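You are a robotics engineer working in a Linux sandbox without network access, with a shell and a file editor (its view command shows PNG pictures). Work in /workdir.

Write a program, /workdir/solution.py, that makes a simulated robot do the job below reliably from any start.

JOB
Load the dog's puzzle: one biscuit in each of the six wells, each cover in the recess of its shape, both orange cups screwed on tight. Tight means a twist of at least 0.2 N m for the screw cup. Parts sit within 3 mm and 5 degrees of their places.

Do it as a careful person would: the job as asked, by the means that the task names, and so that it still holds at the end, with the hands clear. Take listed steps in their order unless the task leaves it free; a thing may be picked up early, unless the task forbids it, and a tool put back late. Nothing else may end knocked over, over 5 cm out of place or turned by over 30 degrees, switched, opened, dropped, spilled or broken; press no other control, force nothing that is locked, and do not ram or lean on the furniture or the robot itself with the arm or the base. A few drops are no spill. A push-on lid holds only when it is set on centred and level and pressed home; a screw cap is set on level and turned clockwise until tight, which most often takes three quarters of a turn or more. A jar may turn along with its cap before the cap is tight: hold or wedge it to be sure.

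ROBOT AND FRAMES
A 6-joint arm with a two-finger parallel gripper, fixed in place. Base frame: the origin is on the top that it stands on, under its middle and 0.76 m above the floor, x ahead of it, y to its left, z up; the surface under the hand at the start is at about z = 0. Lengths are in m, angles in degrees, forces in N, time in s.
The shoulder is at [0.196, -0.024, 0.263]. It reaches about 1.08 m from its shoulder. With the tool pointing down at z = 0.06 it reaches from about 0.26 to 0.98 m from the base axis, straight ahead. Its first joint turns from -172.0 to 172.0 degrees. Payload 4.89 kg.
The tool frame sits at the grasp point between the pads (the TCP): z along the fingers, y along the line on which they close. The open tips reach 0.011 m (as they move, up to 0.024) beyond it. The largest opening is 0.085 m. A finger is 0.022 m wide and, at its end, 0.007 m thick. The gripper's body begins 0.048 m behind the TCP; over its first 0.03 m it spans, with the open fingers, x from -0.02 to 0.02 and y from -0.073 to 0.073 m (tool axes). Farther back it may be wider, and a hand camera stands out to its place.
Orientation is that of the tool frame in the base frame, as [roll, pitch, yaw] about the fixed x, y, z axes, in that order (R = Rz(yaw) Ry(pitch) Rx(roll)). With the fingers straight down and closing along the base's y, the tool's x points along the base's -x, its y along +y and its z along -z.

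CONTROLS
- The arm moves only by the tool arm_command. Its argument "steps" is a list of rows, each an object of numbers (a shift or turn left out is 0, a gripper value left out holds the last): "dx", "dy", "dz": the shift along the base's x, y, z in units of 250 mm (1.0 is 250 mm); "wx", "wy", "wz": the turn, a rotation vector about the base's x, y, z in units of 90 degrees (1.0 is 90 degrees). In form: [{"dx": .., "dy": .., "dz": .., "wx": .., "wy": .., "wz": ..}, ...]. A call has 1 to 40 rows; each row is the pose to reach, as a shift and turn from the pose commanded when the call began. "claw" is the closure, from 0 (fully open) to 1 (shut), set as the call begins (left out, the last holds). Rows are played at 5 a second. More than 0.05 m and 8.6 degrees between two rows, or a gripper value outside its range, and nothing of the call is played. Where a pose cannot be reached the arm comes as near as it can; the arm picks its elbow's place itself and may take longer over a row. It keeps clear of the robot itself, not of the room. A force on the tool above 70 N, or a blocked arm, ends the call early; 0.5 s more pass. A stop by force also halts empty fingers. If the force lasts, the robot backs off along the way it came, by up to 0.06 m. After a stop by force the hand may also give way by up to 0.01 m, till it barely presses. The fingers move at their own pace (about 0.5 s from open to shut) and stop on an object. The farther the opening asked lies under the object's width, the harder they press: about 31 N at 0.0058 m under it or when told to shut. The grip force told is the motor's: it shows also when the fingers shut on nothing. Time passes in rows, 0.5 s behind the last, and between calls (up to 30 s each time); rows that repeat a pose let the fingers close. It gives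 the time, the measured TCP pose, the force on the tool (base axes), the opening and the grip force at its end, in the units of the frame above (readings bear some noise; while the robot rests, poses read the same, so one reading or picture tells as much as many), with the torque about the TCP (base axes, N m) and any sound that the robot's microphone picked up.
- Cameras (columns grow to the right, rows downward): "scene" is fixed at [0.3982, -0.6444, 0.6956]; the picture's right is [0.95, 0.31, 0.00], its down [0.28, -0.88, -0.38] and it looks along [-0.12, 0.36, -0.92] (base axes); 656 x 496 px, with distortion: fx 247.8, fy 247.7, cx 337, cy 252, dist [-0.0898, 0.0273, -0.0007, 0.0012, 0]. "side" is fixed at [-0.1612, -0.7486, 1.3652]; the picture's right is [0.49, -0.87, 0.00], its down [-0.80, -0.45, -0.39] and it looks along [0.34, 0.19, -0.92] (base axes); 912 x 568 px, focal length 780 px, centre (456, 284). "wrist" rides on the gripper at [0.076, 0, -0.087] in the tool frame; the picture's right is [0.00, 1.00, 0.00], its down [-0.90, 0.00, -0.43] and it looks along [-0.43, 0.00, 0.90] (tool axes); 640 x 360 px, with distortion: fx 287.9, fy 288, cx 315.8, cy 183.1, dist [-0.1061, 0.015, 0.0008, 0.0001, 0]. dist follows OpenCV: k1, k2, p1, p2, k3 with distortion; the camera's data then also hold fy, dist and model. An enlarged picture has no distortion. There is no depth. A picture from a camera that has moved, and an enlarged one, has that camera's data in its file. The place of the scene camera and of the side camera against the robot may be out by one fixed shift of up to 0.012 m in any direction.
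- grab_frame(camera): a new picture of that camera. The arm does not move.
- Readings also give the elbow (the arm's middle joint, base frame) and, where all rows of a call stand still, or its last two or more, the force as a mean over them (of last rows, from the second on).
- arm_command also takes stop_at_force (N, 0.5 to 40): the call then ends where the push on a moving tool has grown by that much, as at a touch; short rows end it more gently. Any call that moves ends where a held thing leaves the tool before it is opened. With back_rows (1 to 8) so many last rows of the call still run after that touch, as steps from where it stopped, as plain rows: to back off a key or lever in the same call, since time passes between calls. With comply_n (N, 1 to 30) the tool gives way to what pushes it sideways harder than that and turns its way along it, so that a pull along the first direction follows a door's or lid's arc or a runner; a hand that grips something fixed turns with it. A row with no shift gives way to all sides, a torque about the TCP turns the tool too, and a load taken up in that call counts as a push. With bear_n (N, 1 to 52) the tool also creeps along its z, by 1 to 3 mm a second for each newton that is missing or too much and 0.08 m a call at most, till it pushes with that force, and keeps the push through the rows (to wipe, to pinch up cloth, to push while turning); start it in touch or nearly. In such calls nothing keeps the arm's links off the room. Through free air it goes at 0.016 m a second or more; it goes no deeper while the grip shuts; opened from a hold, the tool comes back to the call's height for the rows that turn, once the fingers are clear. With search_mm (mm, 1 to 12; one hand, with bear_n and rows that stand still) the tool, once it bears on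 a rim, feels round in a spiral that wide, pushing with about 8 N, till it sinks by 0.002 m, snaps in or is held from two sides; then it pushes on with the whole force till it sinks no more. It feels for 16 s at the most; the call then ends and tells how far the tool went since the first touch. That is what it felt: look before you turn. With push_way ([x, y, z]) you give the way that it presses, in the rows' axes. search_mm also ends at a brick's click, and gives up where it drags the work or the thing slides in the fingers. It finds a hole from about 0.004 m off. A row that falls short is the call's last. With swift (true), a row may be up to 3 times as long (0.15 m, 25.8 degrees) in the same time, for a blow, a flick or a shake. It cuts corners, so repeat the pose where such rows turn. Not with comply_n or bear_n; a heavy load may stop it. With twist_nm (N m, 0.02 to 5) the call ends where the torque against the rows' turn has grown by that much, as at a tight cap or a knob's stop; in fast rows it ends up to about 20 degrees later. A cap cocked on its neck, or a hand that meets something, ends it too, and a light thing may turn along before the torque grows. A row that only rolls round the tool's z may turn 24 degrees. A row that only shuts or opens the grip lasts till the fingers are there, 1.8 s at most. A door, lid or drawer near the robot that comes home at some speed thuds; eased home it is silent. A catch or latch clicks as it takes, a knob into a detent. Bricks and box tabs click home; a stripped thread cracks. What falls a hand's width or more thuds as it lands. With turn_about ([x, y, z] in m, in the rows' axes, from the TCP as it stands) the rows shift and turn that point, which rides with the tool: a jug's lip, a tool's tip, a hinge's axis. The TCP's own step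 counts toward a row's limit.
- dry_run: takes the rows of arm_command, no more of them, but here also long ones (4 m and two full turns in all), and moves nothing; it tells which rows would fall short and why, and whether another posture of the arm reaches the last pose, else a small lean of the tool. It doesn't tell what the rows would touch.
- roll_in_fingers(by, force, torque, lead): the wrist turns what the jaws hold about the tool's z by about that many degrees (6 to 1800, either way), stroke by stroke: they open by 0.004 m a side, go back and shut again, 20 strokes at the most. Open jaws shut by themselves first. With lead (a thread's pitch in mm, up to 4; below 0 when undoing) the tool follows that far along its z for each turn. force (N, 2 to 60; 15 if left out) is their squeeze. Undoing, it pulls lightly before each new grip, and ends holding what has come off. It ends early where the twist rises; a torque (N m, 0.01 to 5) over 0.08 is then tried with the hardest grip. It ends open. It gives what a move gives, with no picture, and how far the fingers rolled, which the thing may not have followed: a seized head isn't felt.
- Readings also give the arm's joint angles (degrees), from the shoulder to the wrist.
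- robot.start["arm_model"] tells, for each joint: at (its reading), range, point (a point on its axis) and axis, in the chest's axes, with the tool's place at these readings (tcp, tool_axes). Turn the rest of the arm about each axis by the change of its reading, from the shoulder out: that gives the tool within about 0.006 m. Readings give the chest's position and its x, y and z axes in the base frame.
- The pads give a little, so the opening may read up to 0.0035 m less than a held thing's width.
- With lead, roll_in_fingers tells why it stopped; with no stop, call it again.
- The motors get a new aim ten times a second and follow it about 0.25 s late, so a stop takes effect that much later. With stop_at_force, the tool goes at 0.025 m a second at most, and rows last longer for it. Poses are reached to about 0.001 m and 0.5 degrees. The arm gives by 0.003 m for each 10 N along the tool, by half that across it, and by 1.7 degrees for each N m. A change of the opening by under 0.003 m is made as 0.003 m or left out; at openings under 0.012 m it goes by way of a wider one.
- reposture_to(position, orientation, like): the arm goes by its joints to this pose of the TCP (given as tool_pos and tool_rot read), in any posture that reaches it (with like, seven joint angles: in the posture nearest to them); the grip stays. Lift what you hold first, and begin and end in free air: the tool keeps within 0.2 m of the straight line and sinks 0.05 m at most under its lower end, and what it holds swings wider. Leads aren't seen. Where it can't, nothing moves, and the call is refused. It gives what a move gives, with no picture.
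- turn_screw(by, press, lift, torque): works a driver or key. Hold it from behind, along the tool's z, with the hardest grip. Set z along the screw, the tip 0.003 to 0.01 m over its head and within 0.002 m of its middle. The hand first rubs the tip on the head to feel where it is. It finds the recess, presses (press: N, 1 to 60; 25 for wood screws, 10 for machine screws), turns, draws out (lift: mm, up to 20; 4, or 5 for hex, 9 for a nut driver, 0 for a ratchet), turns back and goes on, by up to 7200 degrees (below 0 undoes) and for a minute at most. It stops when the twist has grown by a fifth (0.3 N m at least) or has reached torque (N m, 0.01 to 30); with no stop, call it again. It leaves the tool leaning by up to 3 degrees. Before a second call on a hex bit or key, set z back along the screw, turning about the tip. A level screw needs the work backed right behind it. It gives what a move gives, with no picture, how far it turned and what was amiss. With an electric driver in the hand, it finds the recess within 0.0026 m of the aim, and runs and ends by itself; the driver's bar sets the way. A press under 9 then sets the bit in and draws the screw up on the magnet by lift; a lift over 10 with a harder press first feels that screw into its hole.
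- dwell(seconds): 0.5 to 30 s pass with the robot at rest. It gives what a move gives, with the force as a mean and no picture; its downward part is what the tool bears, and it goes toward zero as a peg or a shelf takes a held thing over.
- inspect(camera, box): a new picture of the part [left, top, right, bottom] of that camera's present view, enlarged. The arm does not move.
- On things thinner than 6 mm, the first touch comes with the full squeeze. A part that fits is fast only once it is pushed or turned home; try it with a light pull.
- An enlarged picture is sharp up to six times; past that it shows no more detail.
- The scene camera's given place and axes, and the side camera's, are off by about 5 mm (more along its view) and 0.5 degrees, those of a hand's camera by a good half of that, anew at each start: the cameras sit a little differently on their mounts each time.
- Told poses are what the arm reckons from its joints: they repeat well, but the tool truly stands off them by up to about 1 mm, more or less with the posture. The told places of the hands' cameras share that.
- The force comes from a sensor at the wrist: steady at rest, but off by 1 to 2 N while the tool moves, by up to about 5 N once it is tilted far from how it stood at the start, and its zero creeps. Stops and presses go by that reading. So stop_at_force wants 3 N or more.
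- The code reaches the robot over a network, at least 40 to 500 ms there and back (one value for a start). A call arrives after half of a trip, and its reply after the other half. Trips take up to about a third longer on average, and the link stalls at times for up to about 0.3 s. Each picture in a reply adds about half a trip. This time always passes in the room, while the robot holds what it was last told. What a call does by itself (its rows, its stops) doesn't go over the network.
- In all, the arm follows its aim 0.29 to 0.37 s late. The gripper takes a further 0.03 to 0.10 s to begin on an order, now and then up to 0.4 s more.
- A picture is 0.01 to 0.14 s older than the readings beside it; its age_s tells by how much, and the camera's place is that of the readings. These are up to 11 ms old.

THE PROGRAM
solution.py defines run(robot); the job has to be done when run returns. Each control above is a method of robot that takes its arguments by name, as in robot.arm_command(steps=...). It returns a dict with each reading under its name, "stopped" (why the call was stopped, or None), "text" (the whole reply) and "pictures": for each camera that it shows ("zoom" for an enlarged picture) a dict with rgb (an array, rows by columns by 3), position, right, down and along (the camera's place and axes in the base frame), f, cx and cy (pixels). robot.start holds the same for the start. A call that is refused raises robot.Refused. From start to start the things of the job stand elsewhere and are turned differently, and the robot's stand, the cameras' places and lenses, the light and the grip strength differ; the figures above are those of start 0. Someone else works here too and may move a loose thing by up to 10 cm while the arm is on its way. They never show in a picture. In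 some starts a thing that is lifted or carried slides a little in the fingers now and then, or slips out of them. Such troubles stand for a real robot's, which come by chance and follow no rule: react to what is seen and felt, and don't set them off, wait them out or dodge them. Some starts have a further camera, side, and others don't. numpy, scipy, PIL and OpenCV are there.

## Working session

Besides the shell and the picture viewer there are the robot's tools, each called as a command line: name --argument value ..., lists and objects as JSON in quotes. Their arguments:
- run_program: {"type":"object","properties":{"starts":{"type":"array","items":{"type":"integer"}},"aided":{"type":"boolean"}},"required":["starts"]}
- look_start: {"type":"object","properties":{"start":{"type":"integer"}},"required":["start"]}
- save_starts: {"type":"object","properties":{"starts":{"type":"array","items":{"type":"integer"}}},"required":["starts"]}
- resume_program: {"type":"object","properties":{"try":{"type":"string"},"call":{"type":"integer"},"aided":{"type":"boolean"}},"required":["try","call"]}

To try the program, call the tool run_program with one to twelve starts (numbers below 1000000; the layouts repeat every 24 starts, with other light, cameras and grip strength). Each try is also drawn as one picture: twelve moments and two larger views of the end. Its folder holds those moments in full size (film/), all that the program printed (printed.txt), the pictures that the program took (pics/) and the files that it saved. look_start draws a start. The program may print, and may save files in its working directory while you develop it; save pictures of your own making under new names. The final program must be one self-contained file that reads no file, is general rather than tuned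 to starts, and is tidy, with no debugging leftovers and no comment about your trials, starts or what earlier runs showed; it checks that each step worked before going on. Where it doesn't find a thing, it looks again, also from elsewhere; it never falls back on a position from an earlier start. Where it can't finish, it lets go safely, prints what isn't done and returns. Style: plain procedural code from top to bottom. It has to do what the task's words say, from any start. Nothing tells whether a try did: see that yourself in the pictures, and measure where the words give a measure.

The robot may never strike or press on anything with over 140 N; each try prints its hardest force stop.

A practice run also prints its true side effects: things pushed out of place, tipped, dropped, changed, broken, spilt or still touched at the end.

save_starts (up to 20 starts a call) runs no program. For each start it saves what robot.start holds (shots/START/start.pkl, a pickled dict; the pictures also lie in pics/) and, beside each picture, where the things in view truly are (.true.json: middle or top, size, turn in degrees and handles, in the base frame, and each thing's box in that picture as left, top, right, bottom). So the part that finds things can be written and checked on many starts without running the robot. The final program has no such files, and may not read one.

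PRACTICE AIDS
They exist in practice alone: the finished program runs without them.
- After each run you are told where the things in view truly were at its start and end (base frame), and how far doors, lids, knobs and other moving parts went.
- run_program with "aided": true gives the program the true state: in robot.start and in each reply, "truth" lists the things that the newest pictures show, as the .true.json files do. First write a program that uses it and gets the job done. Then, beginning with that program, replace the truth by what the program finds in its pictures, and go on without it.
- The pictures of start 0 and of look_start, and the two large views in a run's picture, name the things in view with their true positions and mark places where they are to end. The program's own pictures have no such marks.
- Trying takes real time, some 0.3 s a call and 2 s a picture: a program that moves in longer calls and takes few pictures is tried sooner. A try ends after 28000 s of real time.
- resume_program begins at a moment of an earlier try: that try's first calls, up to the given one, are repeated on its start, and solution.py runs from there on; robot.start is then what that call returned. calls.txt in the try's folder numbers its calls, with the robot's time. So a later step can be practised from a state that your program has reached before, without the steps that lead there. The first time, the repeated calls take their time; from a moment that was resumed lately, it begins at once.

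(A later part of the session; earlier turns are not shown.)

```bash
cd /workdir; cat src/d_fit.py src/e_find.py
```

```text
# ---------------------------------------------------------------- edge models
# A model has a row for each point on an edge: place (0:3), outward normal (3:6), when it shows (6),
# how far the thing's colour reaches inward (7), and which change of log colour to expect inward (8:11).

ALWAYS, FAR_SIDE, NEAR_SIDE = 0, 1, -1
ANY_CHANGE, LIGHTER, REDDER = np.zeros(3), np.full(3, 0.33), np.array([1.4, -2.2, 0.8])
TINTS = {"square": np.array([1.0, -1.4, 0.4]), "pentagon": np.array([-0.8, 0.9, -0.1]),
         "round": np.array([-0.3, 1.3, -1.0]), "hexagon": np.array([-0.7, 0.0, 0.7]),
         "cup": np.array([1.3, 0.0, -0.9]), "biscuit": np.array([-1.0, 2.4, -0.4])}
SHEET = np.hypot(CARD_LEAN, CARD_TOP)
CARD_FACE = turn(x=np.degrees(np.arctan2(CARD_TOP, CARD_LEAN)))


def edge_rows(points, normals, height, change, shows=ALWAYS, depth=1.0):
    rows = np.tile([0, 0, height, 0, 0, 0, shows, depth, *change], (len(points), 1)).astype(float)
    rows[:, :2], rows[:, 3:5] = points, normals
    return rows


def circle(radius, count, at=(0.0, 0.0), first=0.0, last=360.0):
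    angles = np.radians(first + (np.arange(count) + 0.5) / count * (last - first))
    normals = np.c_[np.cos(angles), np.sin(angles)]
    return at + radius * normals, normals


def outline(sides, apothem, at=(0.0, 0.0)):
    if not sides:
        return circle(apothem, 36, at)
    shares = np.tile(np.linspace(-0.85, 0.85, 36 // sides), sides) * np.tan(np.pi / sides)
    normals = np.repeat(side_normals(sides)[:, :2], 36 // sides, axis=0)
    return at + apothem * (normals + shares[:, None] * normals[:, ::-1] * [-1, 1]), normals


def rectangle(size, at=(0.0, 0.0)):
    points, normals = outline(4, 0.5)
    return at + points * size, normals


def biscuit_edges(rim, dot):
    quarter = np.vstack([
        edge_rows(*circle(LOBE_RADIUS, 8, LOBE_AT, -50, 155), BISCUIT_TOP, rim, depth=0.004),
        edge_rows([[x, WAIST] for x in (0.001, 0.004, 0.007)], [0, 1], BISCUIT_TOP, rim, depth=0.004)])
    rows = [quarter * [sx, sy, 1, sx, sy, 1, 1, 1, 1, 1, 1] for sx, sy in product((-1, 1), repeat=2)]
    dots = [edge_rows(*circle(0.001, 4, (x, 0)), BISCUIT_TOP, dot, depth=0.001) for x in (-0.008, 0, 0.008)]
    return np.vstack(rows + dots)


def cover_edges(kind):
    sides, apothem, _ = COVERS[kind]
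    return np.vstack([edge_rows(*outline(sides, apothem), COVER_TOP - 0.0003, TINTS[kind], FAR_SIDE, 0.008),
                      edge_rows(*outline(sides, apothem), 0.0003, TINTS[kind], NEAR_SIDE, 0.008),
                      edge_rows(*circle(KNOB_RADIUS, 24), KNOB_TOP - 0.001, -TINTS[kind], FAR_SIDE, 0.008)])


def cup_edges():
    dots = [edge_rows(*circle(0.0019, 4, at), CUP_TOP, -LIGHTER, depth=0.0019) for at in circle(0.012, 6)[0]]
    return np.vstack([edge_rows(*circle(CUP_RADIUS, 48), CUP_TOP - 0.002, TINTS["cup"], FAR_SIDE, 0.008),
                      edge_rows(*circle(CUP_RADIUS, 24), 0.0005, TINTS["cup"], NEAR_SIDE, 0.008)] + dots)


def puzzle_edges():
    painted = [edge_rows(*outline(sides, apothem, WELLS[kind]), PUZZLE_TOP, TINTS[kind], depth=0.0017)
               for kind, (sides, _, apothem) in COVERS.items()]
    mouths = [edge_rows(*circle(WELL_RADIUS, 24, WELLS[name]), NECK_TOP, -LIGHTER, NEAR_SIDE) for name in NECKS]
    return np.vstack(painted + mouths)


def card_edges():
    sheet = edge_rows(*rectangle((2 * CARD_HALF, SHEET), (0, SHEET / 2)), 0.0, 0.6 * LIGHTER, depth=0.004)
    sheet[:, :3], sheet[:, 3:6] = apply(CARD_FACE, sheet[:, :3]), apply(CARD_FACE, sheet[:, 3:6])
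    foot = edge_rows(*rectangle((2 * CARD_HALF, CARD_FOOT), (0, CARD_FOOT / 2)), 0.002, 0.6 * LIGHTER)
    return np.vstack([sheet, foot[foot[:, 1] > 0.001]])


def puzzle_sketch():
    wells = [edge_rows(*circle(0.026, 6, at), PUZZLE_TOP, -LIGHTER) for at in WELLS.values()]
    return np.vstack([edge_rows(*rectangle((0.28, 0.195)), PUZZLE_TOP, LIGHTER)] + wells)


EDGES = {"biscuit": biscuit_edges(ANY_CHANGE, -LIGHTER), "sunk biscuit": biscuit_edges(2.5 * LIGHTER, -2.5 * LIGHTER),
         "cup": cup_edges(), **{kind: cover_edges(kind) for kind in COVERS},
         "puzzle": puzzle_edges(), "puzzle sketch": puzzle_sketch(), "card": card_edges(),
         "plate": edge_rows(*circle(PLATE_RADIUS, 36), PLATE_TOP, 0.4 * TINTS["hexagon"]),
         **{name: edge_rows(*rectangle(size), BOARD_TOP, REDDER) for name, size in BOARD_SIZES.items()}}


# ---------------------------------------------------------------- fitting a model to pictures

# Which of x, y, z and the three turns a fit may change.
FLAT, RAISED, TILTED, FREE = np.array([[1, 1, 0, 0, 0, 1], [1, 1, 1, 0, 0, 1], [1, 1, 0, 1, 1, 1], [1, 1, 1, 1, 1, 1]])
SINKING, ROCKING, SLIDING = np.array([[0, 0, 1, 0, 0, 1], [1, 0, 0, 0, 1, 1], [1, 0, 1, 0, 1, 1]])


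def pixel_size(view, points):
    return np.linalg.norm(points - view.camera[:3, 3], axis=-1) / view.focal[0]


def facing_right(edges, points, normals, view):
    """Which edge points lie on the side of the thing where they show against the background."""
    return edges[:, 6] * ((points - view.camera[:3, 3]) * normals).sum(axis=-1) >= 0


def strength(edges, change):
    """How strongly these changes of log colour (last axis) are the ones that the edges (next to last) expect."""
    return np.where(edges[:, 8:].any(axis=1), (change * edges[:, 8:]).sum(axis=-1),
                    0.6 * np.linalg.norm(change, axis=-1))


def unhidden(edges, pose, view, screens):
    points = apply(pose, edges[:, :3])
    return edges[~hidden(points, view.camera[:3, 3], view.hand + screens, 0.0005)]


def match(edges, poses, view, reach):
    """For each pose: how well the view shows the edges within `reach`, summed, and how many lie in the view."""
    points = edges[:, :3] @ poses[:, :3, :3].transpose(0, 2, 1) + poses[:, None, :3, 3]
    normals = edges[:, 3:6] @ poses[:, :3, :3].transpose(0, 2, 1)
    reach = np.maximum(reach, 1.5 * pixel_size(view, poses[:, None, :3, 3]))
    inner = project(view, points - normals * np.minimum(reach, edges[:, 7])[..., None])
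    outer = project(view, points + normals * reach[..., None])
    seen = in_picture(view, inner) & in_picture(view, outer) & facing_right(edges, points, normals, view)
    inside = sample(view.image, inner)
    shown = np.tanh(strength(edges, inside - sample(view.image, outer)) / 0.25)
    plain = ~edges[:, 8:].any(axis=1)
    if plain.any():
        # Where any change will do, the inside has to be of one colour, though shadows may dim it.
        unlike = inside[:, plain] - np.median(inside[:, plain], axis=1, keepdims=True)
        unlike -= 0.7 * unlike.mean(axis=-1, keepdims=True)
        shown[:, plain] *= 1.3 * np.exp(-(unlike ** 2).sum(axis=-1) / 0.03) - 0.3
    return (shown * seen).sum(axis=1), seen.sum(axis=1)


def scores(models, poses, views, reach):
    """The mean match of each pose over the views; a pose that is little seen scores low."""
    results = []
    for first in range(0, len(poses), 4000):
        total, count = np.sum([match(edges, poses[first:first + 4000], view, reach)
                               for edges, view in zip(models, views) if len(edges)], axis=0)
        results.append(total / (count + 12))
    return np.concatenate(results)


def nudged(poses, steps):
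    """The poses shifted and turned (in radians) about their own places, in the base's axes."""
    moved = np.broadcast_to(poses, (len(steps), 4, 4)).copy()
    moved[:, :3, :3] = Rotation.from_rotvec(steps[:, 3:]).as_matrix() @ moved[:, :3, :3]
    moved[:, :3, 3] += steps[:, :3]
    return moved


def pose_grid(pose, half, step, yaws):
    span = np.arange(-half, half + step / 2, step)
    return nudged(pose, np.array([[x, y, 0, 0, 0, np.radians(yaw)] for x, y, yaw in product(span, span, yaws)]))


def search(model, views, poses, spread, finest, free=FLAT, screens=()):
    """Breeds the best of the poses, ever more finely; gives the winner and its score."""
    edges = EDGES[model]
    size = np.linalg.norm(edges[:, :2], axis=1).max()
    models = [edges] * len(views)
    while True:
        marks = scores(models, poses, views, spread)
        best = poses[np.argsort(-marks)[:12]]
        if spread <= finest:
            return best[0], marks.max()
        models = [unhidden(edges, best[0], view, list(screens)) for view in views]
        if not any(map(len, models)):
            return best[0], 0.0
        parents = best[np.arange(70 * free.sum()) % len(best)]
        steps = W.random.normal(size=(len(parents), 6)) * free * spread / [1.6, 1.6, 1.6, size, size, 1.6 * size]
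        poses = np.vstack([best, nudged(parents, steps)])
        spread *= 0.75


def find_edges(edges, pose, view, reach):
    """Looks across each edge point for its edge; gives the points, the planes they belong in, and weights."""
    points, normals = apply(pose, edges[:, :3]), edges[:, 3:6] @ pose[:3, :3].T
    pixel = pixel_size(view, pose[:3, 3])
    offsets = np.linspace(-1, 1, 41) * (reach + 3 * pixel)
    pixels = project(view, points + offsets[:, None, None] * normals)
    seen = in_picture(view, pixels).all(axis=0) & facing_right(edges, points, normals, view)
    colours = sample(view.image, pixels)
    lag = int(np.clip(np.ceil(1.5 * pixel / (offsets[1] - offsets[0])), 2, 10))
    slopes = strength(edges, colours[:-2 * lag] - colours[2 * lag:])
    offsets = offsets[lag:-lag, None]
    peak = (slopes * (1 - 0.5 * (offsets / offsets[-1]) ** 2)).argmax(axis=0)
    top = slopes[peak, np.arange(len(edges))]
    near = np.maximum(slopes - 0.6 * top, 0) * (abs(np.arange(len(offsets))[:, None] - peak) <= 2 * lag) + 1e-9
    found = points + normals * ((near * offsets).sum(axis=0) / near.sum(axis=0))[:, None]
    planes = unit(np.cross(np.cross(pose[:3, 2], normals), found - view.camera[:3, 3]))
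    gaps = ((found - points) * planes).sum(axis=1)
    return points[seen], planes[seen], gaps[seen], np.clip(top / 0.15 - 0.25, 0, 1)[seen]


def refine(model, views, pose, reach, free=FLAT, screens=(), calibrate=False):
    """Moves the pose till its edges lie on those in the views; gives it and the share of edges that do.

    With `calibrate`, the hand camera's mounting error is solved for as well.
    """
    for reach in reach * np.array([1, 1, 0.6, 0.4, 0.25, 0.15, 0.15]):
        rows, wanted, hits = [np.zeros((0, 12))], [np.zeros(0)], [np.zeros(12)]
        for view in views:
            edges = unhidden(EDGES[model], pose, view, list(screens))
            if len(edges):
                points, planes, gaps, trust = find_edges(edges, pose, view, reach)
                noise = 0.0002 + 0.5 * pixel_size(view, pose[:3, 3])
                weights = np.sqrt(trust / (1 + (gaps / (noise + 0.3 * reach)) ** 2) ** 2) / noise
                eye, axes = view.camera[:3, 3], view.camera[:3, :3]
                rows.append(weights[:, None] * np.c_[planes, np.cross(points - pose[:3, 3], planes),
                                                     -planes @ axes, -np.cross(points - eye, planes) @ axes])
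                wanted.append(weights * gaps)
                hits.append((trust > 0.2) & (abs(gaps) < 2 * noise))
        rows = np.vstack(rows) * np.r_[free, [calibrate] * 6]
        stiffness = np.repeat([300, 10, 600, 700], 3) ** 2
        mounting = np.r_[np.zeros(6), W.mount_error[:3, 3], np.radians(turn_between(np.eye(4), W.mount_error))]
        step = np.linalg.solve(rows.T @ rows + np.diag(stiffness),
                               rows.T @ np.concatenate(wanted) - stiffness * mounting)
        pose = nudged(pose, step[None, :6])[0]
        if calibrate:
            W.mount_error = W.mount_error @ nudged(np.eye(4), step[None, 6:])[0]
            for view in views:
                view.camera = view.told @ W.mount_error
    return pose, np.concatenate(hits).mean()


# ---------------------------------------------------------------- finding the parts

# The range of hue angles of each kind, which glare hardly changes, and the log colour of the puzzle's wood.
HUES = {"square": (-25, 25), "pentagon": (115, 178), "round": (73, 105), "hexagon": (-165, -105),
        "cup": (33, 72), "biscuit": (50, 76)}
WOOD = np.array([0.17, 0.07, -0.16])
TOPS = {"biscuit": BISCUIT_TOP, "cup": CUP_TOP, **dict.fromkeys(COVERS, COVER_TOP)}


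def colours_at(view, points):
    return sample(view.image, project(view, points)[None])[0]


def looks_like(kind, pose, view):
    """Whether the top of a part at this pose has the hue of its kind."""
    spots = circle(0.004, 12)[0] * (3.5, 1) if kind == "biscuit" else circle(0.021, 12)[0]
    colours = colours_at(view, apply(pose, np.c_[spots, np.full(12, TOPS[kind])]))
    red, green, blue = np.median(colours, axis=0) - W.white
    hue = np.degrees(np.arctan2(green - blue, red - green))
    return HUES[kind][0] < hue < HUES[kind][1] and np.hypot(green - blue, red - green) > 0.25


def gap_to_puzzle(points):
    return gap_to(placed(W.puzzle, puzzle_solids())[0], points)


def on_puzzle(points):
    return gap_to_puzzle(points * [1, 1, 0]) < 0


def ground_under(point):
    """The height of what a thing at this point would lie on."""
    if on_puzzle(point):
        return PUZZLE_TOP
    boards = [placed(pose, [prop_solid(name)])[0] for name, pose in W.props.items()]
    return BOARD_TOP if any(gap_to(board, point * [1, 1, 0]) < 0 for board in boards) else 0.0


def screens_for(part=None):
    """What can stand between the camera and a thing."""
    screens = STAND + card_solids()
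    for other in W.parts:
        if other is not part and other.score > 0.35:
            screens += placed(W.tool @ W.grip if other is W.held else other.pose, part_solids(other.kind))
    return screens


def likely_spots(kind, view, centre, half):
    """Points near the centre where a patch of the kind's colour stands out, the plainest first."""
    step = 0.002
    span = np.arange(-half, half, step)
    grid = np.dstack([*np.meshgrid(span + centre[0], span + centre[1]), np.zeros((len(span), len(span)))])
    wooden = on_puzzle(grid)
    grid[..., 2] = TOPS[kind] + np.where(wooden, PUZZLE_TOP, 0.8 * BOARD_TOP)
    pixels = project(view, grid)
    size = (0.005 if kind == "biscuit" else 0.016) / step
    colours = sample(view.image, pixels)
    patches = cv2.GaussianBlur(colours, (0, 0), size) - cv2.GaussianBlur(colours, (0, 0), 2.5 * size)
    # A biscuit is lighter than the table, but against the puzzle's wood it is only more orange.
    relief = np.where(wooden, patches @ TINTS["cup" if kind == "biscuit" else kind], patches @ TINTS[kind])
    peaks = (relief == cv2.dilate(relief, np.ones((17, 17)))) & (relief > 0.04) & in_picture(view, pixels, 8)
    spots = grid[peaks][np.argsort(-relief[peaks])]
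    return spots[~hidden(spots, view.camera[:3, 3], view.hand + STAND + card_solids(), 0.002)]


def tilts_of(pose, kind):
    """The pose, and others with the top in the same place but leaning."""
    top, angles = shift(z=TOPS[kind]), (15, 30, 42) if kind == "biscuit" else (8, 16)
    leans = [(0, 0)] + [angle * way for angle in angles for way in circle(1, 8)[0]]
    return np.array([pose @ top @ shift(*offset) @ turn(*lean) @ inverse(top) for lean in leans
                     for offset in product((-0.003, 0, 0.003), repeat=2)])


def sightings(kind, view, centre, half):
    """Level poses where a part of this kind might lie; by the puzzle's edge it may lie on top or below."""
    eye = view.camera[:3, 3]
    for spot in likely_spots(kind, view, centre, half)[:24 if kind == "biscuit" else 5]:
        for ground in {ground_under(spot), PUZZLE_TOP}:
            place = spot + (eye - spot) * (ground + TOPS[kind] - spot[2]) / (eye - spot)[2]
            if ground == ground_under(spot) or on_puzzle(place):
                yield shift(place[0], place[1], ground)


def parts_in(view, kind, centre, half):
    """The parts of this kind that the view shows near the centre, each with its score."""
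    found, screens = [], STAND + card_solids()
    for pose in sightings(kind, view, centre, half):
        # The wells and their painted outlines can pass for parts, so more is asked of a part on the puzzle.
        least = (0.3 if kind == "biscuit" else 0.42) + 0.09 * (pose[2, 3] == PUZZLE_TOP)
        poses = pose_grid(pose, 0.009, 0.003, range(0, 180, 12))
        pose, score = search(kind, [view], poses, 0.003, 0.0015, screens=screens)
        if score > least / 3:
            pose, score = search(kind, [view], tilts_of(pose, kind), 0.0025, 0.0008, TILTED, screens)
        if score > least and looks_like(kind, pose, view) and gap_to_puzzle(apply(pose, [0, 0, TOPS[kind]])) > 0.005:
            found.append(SimpleNamespace(kind=kind, pose=pose, score=score, well=None, misses=[]))
    return found


def note_parts(view, centre, half):
    """Brings the list of loose parts up to date with what the view shows near the centre."""
    def apart(a, b):
        return np.linalg.norm(a.pose[:2, 3] - b.pose[:2, 3])

    def in_sight(part):
        spot = apply(part.pose, [[0, 0, TOPS[part.kind]]])
        return (abs(spot[0, :2] - centre[:2]).max() < half - 0.02 and in_picture(view, project(view, spot), 25)[0]
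                and not hidden(spot, view.camera[:3, 3], view.hand + STAND + card_solids(), 0.01)[0])

    def same_place(a, b):
        if b.well and a.kind != b.kind:
            return False
        return apart(a, b) < (0.018 if a.kind == b.kind == "biscuit" and not b.well else 0.034)

    wanted = [kind for kind in TOPS if sum(part.kind == kind for part in W.parts if part.well) < COUNTS.get(kind, 1)]
    fresh = [part for kind in wanted for part in parts_in(view, kind, centre, half)]
    known, W.parts = loose(), [part for part in W.parts if part.well or part is W.held]
    for part in sorted(fresh, key=lambda part: -part.score) + [part for part in known if not in_sight(part)]:
        if not any(same_place(part, other) for other in W.parts):
            part.misses = next((old.misses for old in known if old.kind == part.kind and apart(old, part) < 0.01), [])
            W.parts.append(part)


def loose(kind=None):
    """The loose parts, or those of one kind: first what is in the way on the puzzle, then the surest."""
    parts = [part for part in W.parts if kind in (None, part.kind) and not part.well and part is not W.held]
    return sorted(parts, key=lambda part: 0.2 * len(part.misses) - part.score - 0.4 * on_puzzle(part.pose[:3, 3]))


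def note_props(view, centre):
    """Looks for the boards and the plate near the centre of a wide view."""
    screens = screens_for() + placed(W.puzzle, puzzle_solids())
    for names, half, yaws in ((list(BOARD_SIZES), 0.17, range(0, 180, 6)), (["plate"], 0.45, [0])):
        poses = pose_grid(shift(*centre[:2]), half, 0.015, yaws)
        fits = [(*search(name, [view], poses, 0.01, 0.002, screens=screens), name) for name in names]
        pose, score, name = max(fits, key=lambda fit: fit[1])
        if score > max(0.2 if name == "plate" else 0.15, W.prop_scores.get(name, 0)):
            W.props[name], W.prop_scores[name] = refine(name, [view], pose, 0.004, screens=screens)[0], score


def survey(point, span, props=False):
    """Looks down on a point of the table and notes what lies round it."""
    if not look_at(point, span):
        return False
    view = snap()
    if props:
        note_props(view, point)
    note_parts(view, point, 0.8 * span)
    return True


def lookouts():
    """Points round the puzzle to look for parts at; first those to either side of it, as seen from the card."""
    frame = shift(*W.puzzle[:2, 3])
    frame[:3, :3] = (W.puzzle if W.card is None else W.card)[:3, :3]
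    spots = [(0.33, 0), (-0.33, 0), (0, 0), (0.3, -0.2), (-0.3, -0.2), (0.45, 0.1), (-0.45, 0.1), (0, -0.28),
             (0.3, 0.25), (-0.3, 0.25), (0.55, -0.15), (-0.55, -0.15)]
    return [apply(frame, [*spot, 0]) for spot in spots]


def measure_part(part, views):
    """Fits a part's whole pose to close views; tells whether they show it there."""
    kind, screens = part.kind, screens_for(part)
    poses = np.concatenate([tilts_of(levelled(part.pose), kind), [part.pose]])
    pose, score = search(kind, views, poses, 0.0025, 0.0004, FREE, screens)
    pose, share = refine(kind, views, pose, 0.001, FREE, screens)
    # From above a small tilt hardly shows, so a part is taken to lie flat where it can and where that fits as well.
    ground, flat = ground_under(pose[:3, 3]), levelled(pose)
    flat[2, 3] = ground
    flat, flat_score = search(kind, views, pose_grid(flat, 0.008, 0.002, (-6, 0, 6)), 0.002, 0.0004, FLAT, screens)
    flat, flat_share = refine(kind, views, flat, 0.001, FLAT, screens)
    underside = apply(flat, 1.05 * EDGES[kind][::2, :3])
    if flat_share > share - 0.04 and max(map(ground_under, underside)) <= ground:
        pose, score = flat, max(score, flat_score)
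    # The part may have been moved between the views, so the newest one has to show it.
    share = refine(kind, views[-1:], pose, 0.001, FLAT, screens)[1]
    if score < (0.18 if kind == "biscuit" else 0.4) or share < 0.55 or pose[2, 3] < ground - 0.01:
        return False
    part.pose = pose
    return True


# ---------------------------------------------------------------- finding the puzzle and the card

def well_pose(name, height):
    return W.puzzle @ shift(*WELLS[name], height)


def set_puzzle(pose):
    """Notes the puzzle's place; what is already in it has moved with it."""
    for part in W.parts:
        if part.well:
            part.pose = pose @ inverse(W.puzzle) @ part.pose
    W.puzzle = pose


def look_around(swing, reach):
    """Four pictures from high up, the hand turned by a quarter between them."""
    posture = posture_of(W.tool)
    follow(sweep(posture, np.r_[posture[:2], max(posture[2], 0.33), posture[3:]]))
    views = []
    for spin in np.array([135, 45, -45, -135]) * (1 if posture[5] > 0 else -1):
        follow(sweep(posture_of(W.tool), np.array([swing, np.clip(reach, 0.35, 0.7), 0.40, 0, 0, spin])))
        views.append(snap())
    return views


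def spot_puzzle(views, centre, half, calibrate=False):
    """Searches the views for the puzzle; tells whether they show it."""
    poses = pose_grid(shift(*centre[:2]), half, 0.02, range(0, 180, 10))
    rough, _ = search("puzzle sketch", views, poses, 0.012, 0.004)
    screens = STAND + card_solids()
    pose, _ = max((search("puzzle", views, np.array([rough @ turn(z=yaw)]), 0.008, 0.002, screens=screens)
                   for yaw in (0, 180)), key=lambda fit: fit[1])
    pose, share = refine("puzzle", views, pose, 0.006, screens=screens, calibrate=calibrate)
    if share > 0.55:
        set_puzzle(pose)
    return share > 0.55


def paper_view(view):
    """The view with 1 where it shows the colour of paper and 0 where it does not."""
    red, green, blue = np.moveaxis(view.image - W.white, 2, 0)
    paper = np.exp(-((red - green) ** 2 + (green - blue) ** 2) / 0.09) * np.clip((green + 1.4) / 0.6, 0, 1)
    return SimpleNamespace(**{**vars(view), "image": np.dstack([paper] * 3).astype(np.float32)})


def paper_shares(poses, views):
    """For each pose of the card: how much of it the views show, and in the colour of paper."""
    skin = np.array([[x, share * y, share * z] for x in np.linspace(-0.19, 0.19, 7) for share in (0.15, 0.4, 0.65, 0.9)
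                     for y, z in ((CARD_LEAN, CARD_TOP), (CARD_FOOT, 0))])
    points, total, count = skin @ poses[:, :3, :3].transpose(0, 2, 1) + poses[:, None, :3, 3], 0, 0
    for view in views:
        pixels = project(view, points)
        seen = in_picture(view, pixels)
        total, count = total + (sample(view.image, pixels)[..., 0] * seen).sum(axis=1), count + seen.sum(axis=1)
    return total / np.maximum(count, 0.55 * len(skin) * len(views))


def spot_card(views, poses):
    """Searches the views for the card near these poses; tells whether they show it."""
    views = [paper_view(view) for view in views]
    poses = poses[paper_shares(poses, views) > 0.45]
    if not len(poses):
        return False
    pose, score = search("card", views, poses, 0.015, 0.002)
    seen = score > 0.24 and paper_shares(pose[None], views)[0] > 0.55
    if seen:
        W.card = refine("card", views, pose, 0.004)[0]
    return seen


def note_white(views):
    """Takes the camera's colour cast from the puzzle's bare wood."""
    bare = apply(W.puzzle, [[x, y, PUZZLE_TOP] for x in (-0.044, 0.044) for y in (-0.08, -0.01, 0, 0.01, 0.08)])
    wood = [colours_at(view, bare)[in_picture(view, project(view, bare)) & ~hidden(bare, view.camera[:3, 3], view.hand)]
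            for view in views]
    W.white = np.median(np.vstack(wood), axis=0) - WOOD


def find_scene():
    """Finds the puzzle, and the card that faces it, before the arm swings far."""
    swing, reach = posture_of(W.tool)[:2]
    for blind_swing in (20, -40, 70, -100, 0):
        views = look_around(swing, reach)
        if not spot_puzzle(views, W.tool[:3, 3], 0.6, calibrate=True) and W.puzzle is None:
            swing = np.clip(swing + blind_swing, -105, 105)
            continue
        note_white(views)
        poses = pose_grid(W.puzzle, 0.4, 0.025, range(0, 360, 6))
        towards = np.einsum("nij,ni->nj", poses[:, :3, :3], W.puzzle[:3, 3] - poses[:, :3, 3])
        if spot_card(views, poses[(towards[:, 1] < -0.08) & (abs(towards[:, 0]) < 0.28)]):
            return
        swing, reach = (np.array([swing, reach]) + posture_of(W.puzzle @ POINTING_DOWN)[:2]) / 2
    if W.puzzle is None:
        raise Missing("the puzzle was not found")


def calibrate_camera():
    """Measures how the hand camera sits on its mount, from near and far views of the puzzle."""
    for _ in range(3):
        views, before, facing = [], W.mount_error, unit(W.tool[:3, 0] * [1, 1, 0])
        for span, yaw in ((0.33, 0), (0.16, 0), (0.16, 120), (0.16, 240)):
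            if look_at(apply(W.puzzle, [0, 0, PUZZLE_TOP]), span, facing=apply(turn(z=yaw), facing), strictness=0.2):
                views.append(snap())
        pose, _ = refine("puzzle", views, W.puzzle, 0.006, screens=screens_for(), calibrate=True)
        pose, share = refine("puzzle", views, pose, 0.002, screens=screens_for(), calibrate=True)
        if share > 0.85:
            set_puzzle(pose)
            note_white(views)
            return
        W.mount_error = before
        find_puzzle_again()


def find_puzzle_again():
    for slant in ((0, 0, -1), (0.4, 0, -1), (0, 0.4, -1), (-0.3, -0.3, -1)):
        if look_at(W.puzzle[:3, 3], 0.38, slant) and spot_puzzle([snap()], W.puzzle[:3, 3], 0.24):
            return
    raise Failed("the puzzle was lost from sight")


def check_puzzle():
    """Measures the puzzle anew from close by; tells whether the picture shows it about where it was."""
    view, screens = snap(), screens_for()
    pose, share = refine("puzzle", [view], W.puzzle, 0.005, screens=screens)
    pose, share = refine("puzzle", [view], pose, 0.002, RAISED, screens)
    seen = share > 0.65 and abs(pose[2, 3]) < 0.004
    if seen:
        set_puzzle(pose)
    return seen


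def look_into(well):
    """Brings the hand camera straight over a well, following the puzzle if that has moved."""
    for _ in range(3):
        before = W.puzzle
        if look_at(well_pose(well, WELL_FLOOR)[:3, 3], 0.17, strictness=2.0) and check_puzzle():
            if distance(before, W.puzzle) < 0.004:
                return
        else:
            find_puzzle_again()
    raise Failed("the well could not be looked into")
```

```bash
cd /workdir; cat src/f_grasp.py src/g_card.py
```

```text
# ---------------------------------------------------------------- taking a part

# For each way to hold a thing: its width, the opening to come down with, the height of the tips on it, and how far
# under its width the fingers are told to shut. A biscuit is held gently, but more firmly than just grazed.
Hold = namedtuple("Hold", "width opening height bite")
BY_ENDS, BY_CORNERS = Hold(0.0403, 0.053, 0.005, 0.0028), Hold(0.0416, 0.053, 0.005, 0.0028)
BY_WAIST, BY_KNOB = Hold(0.020, 0.032, 0.005, 0.0038), Hold(0.018, 0.036, 0.013, 0.006)
BY_RIM, BY_NECK = Hold(2 * CUP_RADIUS, 0.076, 0.007, 0.006), Hold(2 * NECK_RADIUS, 0.07, PUZZLE_TOP + 0.0075, 0.006)
STAND_OFF = 0.04


def grasp_pose(pose, hold, yaw, lean, height):
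    """The tool on a part: closing across `yaw`, leaning about the closing line, its lowest corner at this height."""
    dip = HALF_FINGER * np.sin(np.radians(lean))
    tips = pose @ turn(z=yaw) @ shift(-dip, 0, height + abs(dip)) @ turn(y=lean) @ POINTING_DOWN
    return tips @ shift(z=-tip_reach(hold.width))


def grasps_for(part):
    """Ways to take the part with a clear hand, as (hold, tool pose), the best first."""
    if part.kind == "biscuit":
        # The waist comes last: a finger can wedge between the lobes.
        ways = [(BY_CORNERS if skew else BY_ENDS, yaw + skew, lean, 0.4 * abs(lean) + 20 * bool(skew))
                for yaw, skew, lean in product((90, 270), (0, -11, 11, -22, 22), range(-80, 81, 8))]
        ways += [(BY_WAIST, yaw, lean, 45 + abs(lean)) for yaw in (0, 180) for lean in range(-48, 49, 8)]
    else:
        ways = [(BY_RIM if part.kind == "cup" else BY_KNOB, yaw, lean, 1.5 * abs(lean))
                for yaw in range(0, 360, 15) for lean in range(-42, 43, 6)]
    solids, choices = obstacles(part), []
    for hold, yaw, lean, cost in ways:
        lowest = hold.height - (0.003 if part.kind == "biscuit" and abs(lean) > 10 else 0)
        opened, clear = hand_spheres(hold.opening), []
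        for height in np.arange(lowest, hold.height + 0.0035, 0.0015):
            pose = grasp_pose(part.pose, hold, yaw, lean, height)
            if (clearance(pose, np.vstack([opened, hand_spheres(hold.width)]), solids) > 0.0005
                    and clearance(pose @ shift(z=-STAND_OFF), opened, solids) > 0.002):
                sides = clearance(shift(z=0.002) @ pose, hand_spheres(hold.opening + 0.005), solids)
                clear.append((4000 * (height - lowest) + 6000 * max(0.0, 0.003 - sides), pose))
                if sides > 0.003:
                    break
        if clear:
            cramped, pose = min(clear, key=lambda choice: choice[0])
            # A hand that leans is to have its camera on the upper side.
            cost += cramped + 0.3 * (180 - tilt_of(pose)) + 25 * max(0.0, -pose[2, 0]) + 0.04 * wrist_turn(pose)
            cost += sum(60 / (1 + (angle_between(pose, miss) / 15) ** 2) for miss in part.misses)
            choices.append((cost, hold, pose))
    return [choice[1:] for choice in sorted(choices, key=lambda choice: choice[0])]


def approach(part):
    """Brings the open hand in front of the best grasp that the arm can reach."""
    refused = []
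    for hold, pose in grasps_for(part):
        if len(refused) < 40 and all(angle_between(pose, other) > 10 for other in refused):
            if travel(pose @ shift(z=-STAND_OFF), hold.opening, then=[pose]):
                return hold, pose
            refused.append(pose)
    part.misses.append(W.tool)
    raise Failed(f"there is no clear way to take the {part.kind}")


def draw_back():
    follow(line(W.tool, W.tool @ shift(z=-STAND_OFF), 0.015))


def close_look(part):
    return snap_close(apply(part.pose, [0, 0, 0.01]), 0.036 if part.kind == "biscuit" else 0.05)


def locate(kind, suits):
    """Finds a loose part of this kind and leaves the hand camera close over it; gives it and the view."""
    places, doubtful = [(place, span) for span in (0.36, 0.25) for place in lookouts()], []
    while True:
        parts = [part for part in loose(kind) if sum(distance(part.pose, pose) < 0.02 for pose in doubtful) < 2]
        if W.unsure_at is not None:
            place, W.unsure_at = W.unsure_at, None
            survey(place, 0.28)
        elif parts and len(doubtful) < 20:
            expected = next(filter(suits, parts), parts[0])
            doubtful.append(expected.pose)
            if survey(expected.pose[:3, 3], 0.2):
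                part = next((part for part in loose(kind) if distance(part.pose, expected.pose) < 0.03), expected)
                forget(part)
                view = close_look(part)
                if measure_part(part, [view]):
                    W.parts.append(part)
                    return part, view
        elif places:
            survey(*places.pop(0))
        else:
            raise Missing(f"no loose {kind} was found")


def squeeze(hold):
    """Shuts the fingers on something of about the hold's width or a little less; tells whether they hold it."""
    for narrower in 0.8 * hold.bite * np.arange(4):
        set_opening(hold.width - hold.bite - narrower)
        if W.reply["grasp_force"] > 1500 * hold.bite:
            return -0.009 < W.opening - hold.width < 0.0035
        # The gripper makes no small changes, so the next try begins from a wider opening.
        set_opening(W.opening + 0.004)
    return False


def take(kind, suits=None):
    """Takes a loose part of this kind, if it can one that suits, and lifts it."""
    part, view = locate(kind, suits)
    views, place = [view], part.pose[:3, 3]
    if tilt_of(part.pose) > 1 and look_at(place, 0.2, 0.7 * unit(place * [1, 1, 0]) - [0, 0, 1]):
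        views.append(close_look(part))
        measure_part(part, views)
    approach(part)
    if not measure_part(part, views + [close_look(part)]):
        raise Failed(f"the {kind} is no longer where it was")
    hold, pose = approach(part)
    part.misses.append(pose)
    touched = feel_to(pose)
    if distance(W.tool, pose) > 0.003:
        draw_back()
        raise Failed(f"the fingers met something beside the {kind}")
    if touched:
        rise(0.001)
    if not squeeze(hold):
        set_opening(hold.opening)
        draw_back()
        raise Failed(f"the fingers missed the {kind}")
    W.held, W.hold, W.grip = part, hold, inverse(W.tool) @ part.pose
    lifted = shift(z=0.012) @ W.tool
    follow([lifted] + line(lifted, shift(z=0.005) @ pose @ shift(z=-STAND_OFF), 0.015))


def check_grip():
    """Measures how the part sits in the fingers, where it may have sunk, shifted, turned or rocked."""
    kind = W.held.kind
    view = snap_close(apply(W.tool @ W.grip, [0, 0, 0.01]), 0.03 if kind == "biscuit" else 0.04)
    view.camera, view.hand = inverse(W.tool) @ view.camera, hand_solids(W.opening)
    sinks = np.array([[0, 0, depth / 1000, 0, 0, np.radians(yaw)]
                      for depth, yaw in product(range(-4, 12), range(-15, 16, 3))])
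    sunk, _ = search(kind, [view], nudged(W.grip, sinks), 0.0012, 0.0004, SINKING)
    shifted = pose_grid(W.grip, 0.004, 0.001, (-3, 0, 3))
    fits = [refine(kind, [view], W.grip, 0.0015)]
    for starts, free, spread, doubt in (([sunk], FLAT, 0.0004, 0.02), (shifted, FLAT, 0.0008, 0.06),
                                        ([W.grip], ROCKING, 0.003, 0.06), ([W.grip], SLIDING, 0.002, 0.12),
                                        ([sunk], SLIDING, 0.004, 0.12)):
        slid, _ = search(kind, [view], np.array(starts), spread, 0.0004, free)
        slid, share = refine(kind, [view], slid, 0.001, free)
        fits.append((slid, share - doubt))
    grip, share = max(fits, key=lambda fit: fit[1])
    if share > 0.35:
        W.grip = grip


def release():
    """Lets go of the held part where it is and draws the hand back."""
    W.held.pose, W.held = W.tool @ W.grip, None
    set_opening(W.hold.opening)
    draw_back()


def tidy_hand():
    """Puts what the hand holds back where it lay, or else down where it is, and draws the hand up."""
    if W.held is not None:
        travel(shift(z=0.025) @ W.held.pose @ inverse(W.grip))
        feel_to(shift(z=-0.003 - (W.tool @ W.grip)[2, 3]) @ W.tool, 4.0)
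        release()
    elif W.reply["grasp_force"] > 3:
        set_opening(W.opening + 0.015)
    if W.tool[2, 3] < 0.09:
        rise(0.09 - W.tool[2, 3])


def reach_over(place, opening, closing=np.zeros(3)):
    """Brings the upright hand over a place; gives the pose that has its tips there.

    With `closing`, the fingers are to close along that direction.
    """
    tips = [place @ turn(z=yaw) @ POINTING_DOWN for yaw in range(0, 360, 15)]
    for pose in sorted(tips, key=lambda pose: wrist_turn(pose) - 1000 * abs(pose[:3, 1] @ closing)):
        pose = pose @ shift(z=-tip_reach(opening))
        if travel(shift(z=CARRY_HEIGHT + 0.006 - place[2, 3]) @ pose, opening, then=[pose]):
            return pose
    raise Failed("there is no clear way for the hand")


def touch(place, stroke=None):
    """Feels down to a place with the shut fingers; gives how far over it they met something, or else 0.

    With `stroke`, what they met is drawn along that far under their light touch.
    """
    pose = reach_over(place, 0.0)
    met = feel_to(pose, 3.0)
    height = W.tool[2, 3] - pose[2, 3] if met else 0.0
    if met and stroke is not None:
        follow(line(W.tool, shift(*stroke) @ W.tool, 0.001), bear_n=3)
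    rise(0.04)
    return height


# ---------------------------------------------------------------- making room to work

# Nearer to the first joint than this, the arm is folded too tight to feel its way.
NEAREST = 0.32


def outlines_on_table():
    """Points round the boards and the parts that lie on the table."""
    things = [(part.pose, part.kind) for part in loose() if part.score > 0.45 and not on_puzzle(part.pose[:3, 3])]
    things += [(pose, name) for name, pose in W.props.items() if name != "plate"]
    return np.vstack([apply(pose, EDGES[name][:, :3]) for pose, name in things] + [W.arm.axis])


def shoulder_gap(card):
    """The least room between the card and the shoulder while the arm works round the puzzle."""
    middle = np.degrees(np.arctan2(W.puzzle[1, 3] - W.arm.axis[1], W.puzzle[0, 3] - W.arm.axis[0]))
    upper = np.vstack([arm_spheres(pose_of([swing, 0.5, 0.1, 0, 0, 0]))[0]
                       for swing in np.arange(max(-110, middle - 80), middle + 45, 3)])
    return (gap_to(placed(card, [card_solid()])[0], upper[:, :3]) - upper[:, 3]).min()


def look_at_card():
    """Measures the card anew; it may have stayed behind on its slide, or turned."""
    middle = apply(W.card, [0, CARD_LEAN / 2, CARD_TOP / 2])
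    poses = np.array([W.card @ shift(along, back) @ turn(z=yaw) for along, back, yaw
                      in product(np.linspace(-0.14, 0.14, 29), np.linspace(-0.02, 0.02, 5), range(-12, 13, 3))])
    views = [snap() for aside in (-0.25, 0.25)
             if look_at(middle, 0.42, W.card[:3, :3] @ [aside, 0.4, -1], facing=-W.card[:3, 1], strictness=0.7)]
    return bool(views) and spot_card(views, poses)


def outward(card):
    """1 if the card's x axis points away from the robot, else -1."""
    return np.sign((card[:3, 3] - W.arm.axis) @ card[:3, 0])


def slide_card(goal):
    """Pinches the card's top edge, as near its middle as the arm can, and slides the card to the goal."""
    for _ in range(3):
        if not look_at_card():
            continue
        if distance(W.card, goal) < 0.008:
            return
        card, way = W.card, goal[:3, 3] - W.card[:3, 3]
        for along, yaw in product(outward(card) * np.array([0, 0.045, 0.09]), (0, 180)):
            edge = card @ CARD_FACE @ shift(along, SHEET - 0.002, -0.0015)
            pinch = edge @ turn(x=-90) @ turn(z=yaw) @ POINTING_DOWN
            if travel(pinch @ shift(z=-0.045), 0.035, then=[pinch, shift(*way) @ pinch]):
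                if not feel_to(pinch, 3.0):
                    set_opening(0.0)
                    feel_to(shift(*way) @ W.tool, 10.0)
                    W.card = shift(*(W.tool - pinch)[:2, 3]) @ card
                    set_opening(0.035)
                follow(line(W.tool, W.tool @ shift(z=-0.06), 0.015))
                break
    if not look_at_card() or distance(W.card, goal) > 0.02:
        print("The card could not be slid to its place.")


def make_room():
    """Where the shoulder would sweep through the card, slides the card aside; it goes back at the end."""
    if W.card is None or shoulder_gap(W.card) > 0.002:
        return
    survey(max(lookouts()[:2], key=np.linalg.norm), 0.36, props=True)
    look_at_card()
    things = np.vstack([outlines_on_table(), apply(W.puzzle, EDGES["puzzle sketch"][:, :3])])
    for back in (0.004, 0.012, 0.022):
        goals = [W.card @ shift(outward(W.card) * along, back) for along in np.arange(0.01, 0.155, 0.005)]
        goal = next((goal for goal in goals if shoulder_gap(goal) > 0.012), goals[-1])
        if gap_to(placed(goal, [card_solid()])[0], things).min() > 0.008:
            break
    W.card_home = W.card
    slide_card(goal)


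def put_card_back():
    if W.card_home is not None:
        slide_card(W.card_home)


def range_of(well, puzzle):
    return np.linalg.norm((apply(puzzle, [*WELLS[well], 0]) - W.arm.axis)[:2])


def puzzle_can_slide(goal):
    """Whether the puzzle's way to the goal is clear, with room left for the hand beside the card."""
    things, rim = outlines_on_table(), EDGES["puzzle sketch"][:, :3] * [1, 1, 0]
    least = min(0.008, gap_to_puzzle(things).min() - 0.001)
    return all(gap_to(placed(pose, puzzle_solids())[0], things).min() > least
               and all(gap_to(solid, apply(pose, rim)).min() > 0.02 for solid in STAND + card_solids())
               for pose in line(W.puzzle, goal, 0.02))


def slide_puzzle(goal):
    """Slides the puzzle to the goal by the neck that is farther from the robot."""
    neck = max(NECKS, key=lambda neck: range_of(neck, W.puzzle))
    look_into(neck)
    pose = reach_over(well_pose(neck, BY_NECK.height), BY_NECK.opening, unit((goal - W.puzzle)[:3, 3]))
    if not feel_to(pose) and squeeze(BY_NECK):
        grip = inverse(W.tool) @ W.puzzle
        feel_to(shift(z=W.puzzle[2, 3] - goal[2, 3]) @ goal @ inverse(grip), 25.0)
        set_puzzle(W.tool @ grip)
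    set_opening(BY_NECK.opening)
    draw_back()
    look_into(neck)


def bring_in_reach(well):
    """If this well is too near the robot, slides the puzzle out as little as will do for all wells."""
    if range_of(well, W.puzzle) > NEAREST - 0.005:
        return
    goals = sorted(pose_grid(W.puzzle, 0.13, 0.01, range(-20, 21, 5)),
                   key=lambda goal: distance(goal, W.puzzle) + 0.001 * angle_between(goal, W.puzzle))
    for goal in goals:
        if min(range_of(name, goal) for name in WELLS) > NEAREST and puzzle_can_slide(goal):
            if W.puzzle_home is None:
                W.puzzle_home = W.puzzle
            slide_puzzle(goal)
            return


def put_puzzle_back():
    home, W.puzzle_home = W.puzzle_home, None
    if home is not None and puzzle_can_slide(home):
        slide_puzzle(home)
```

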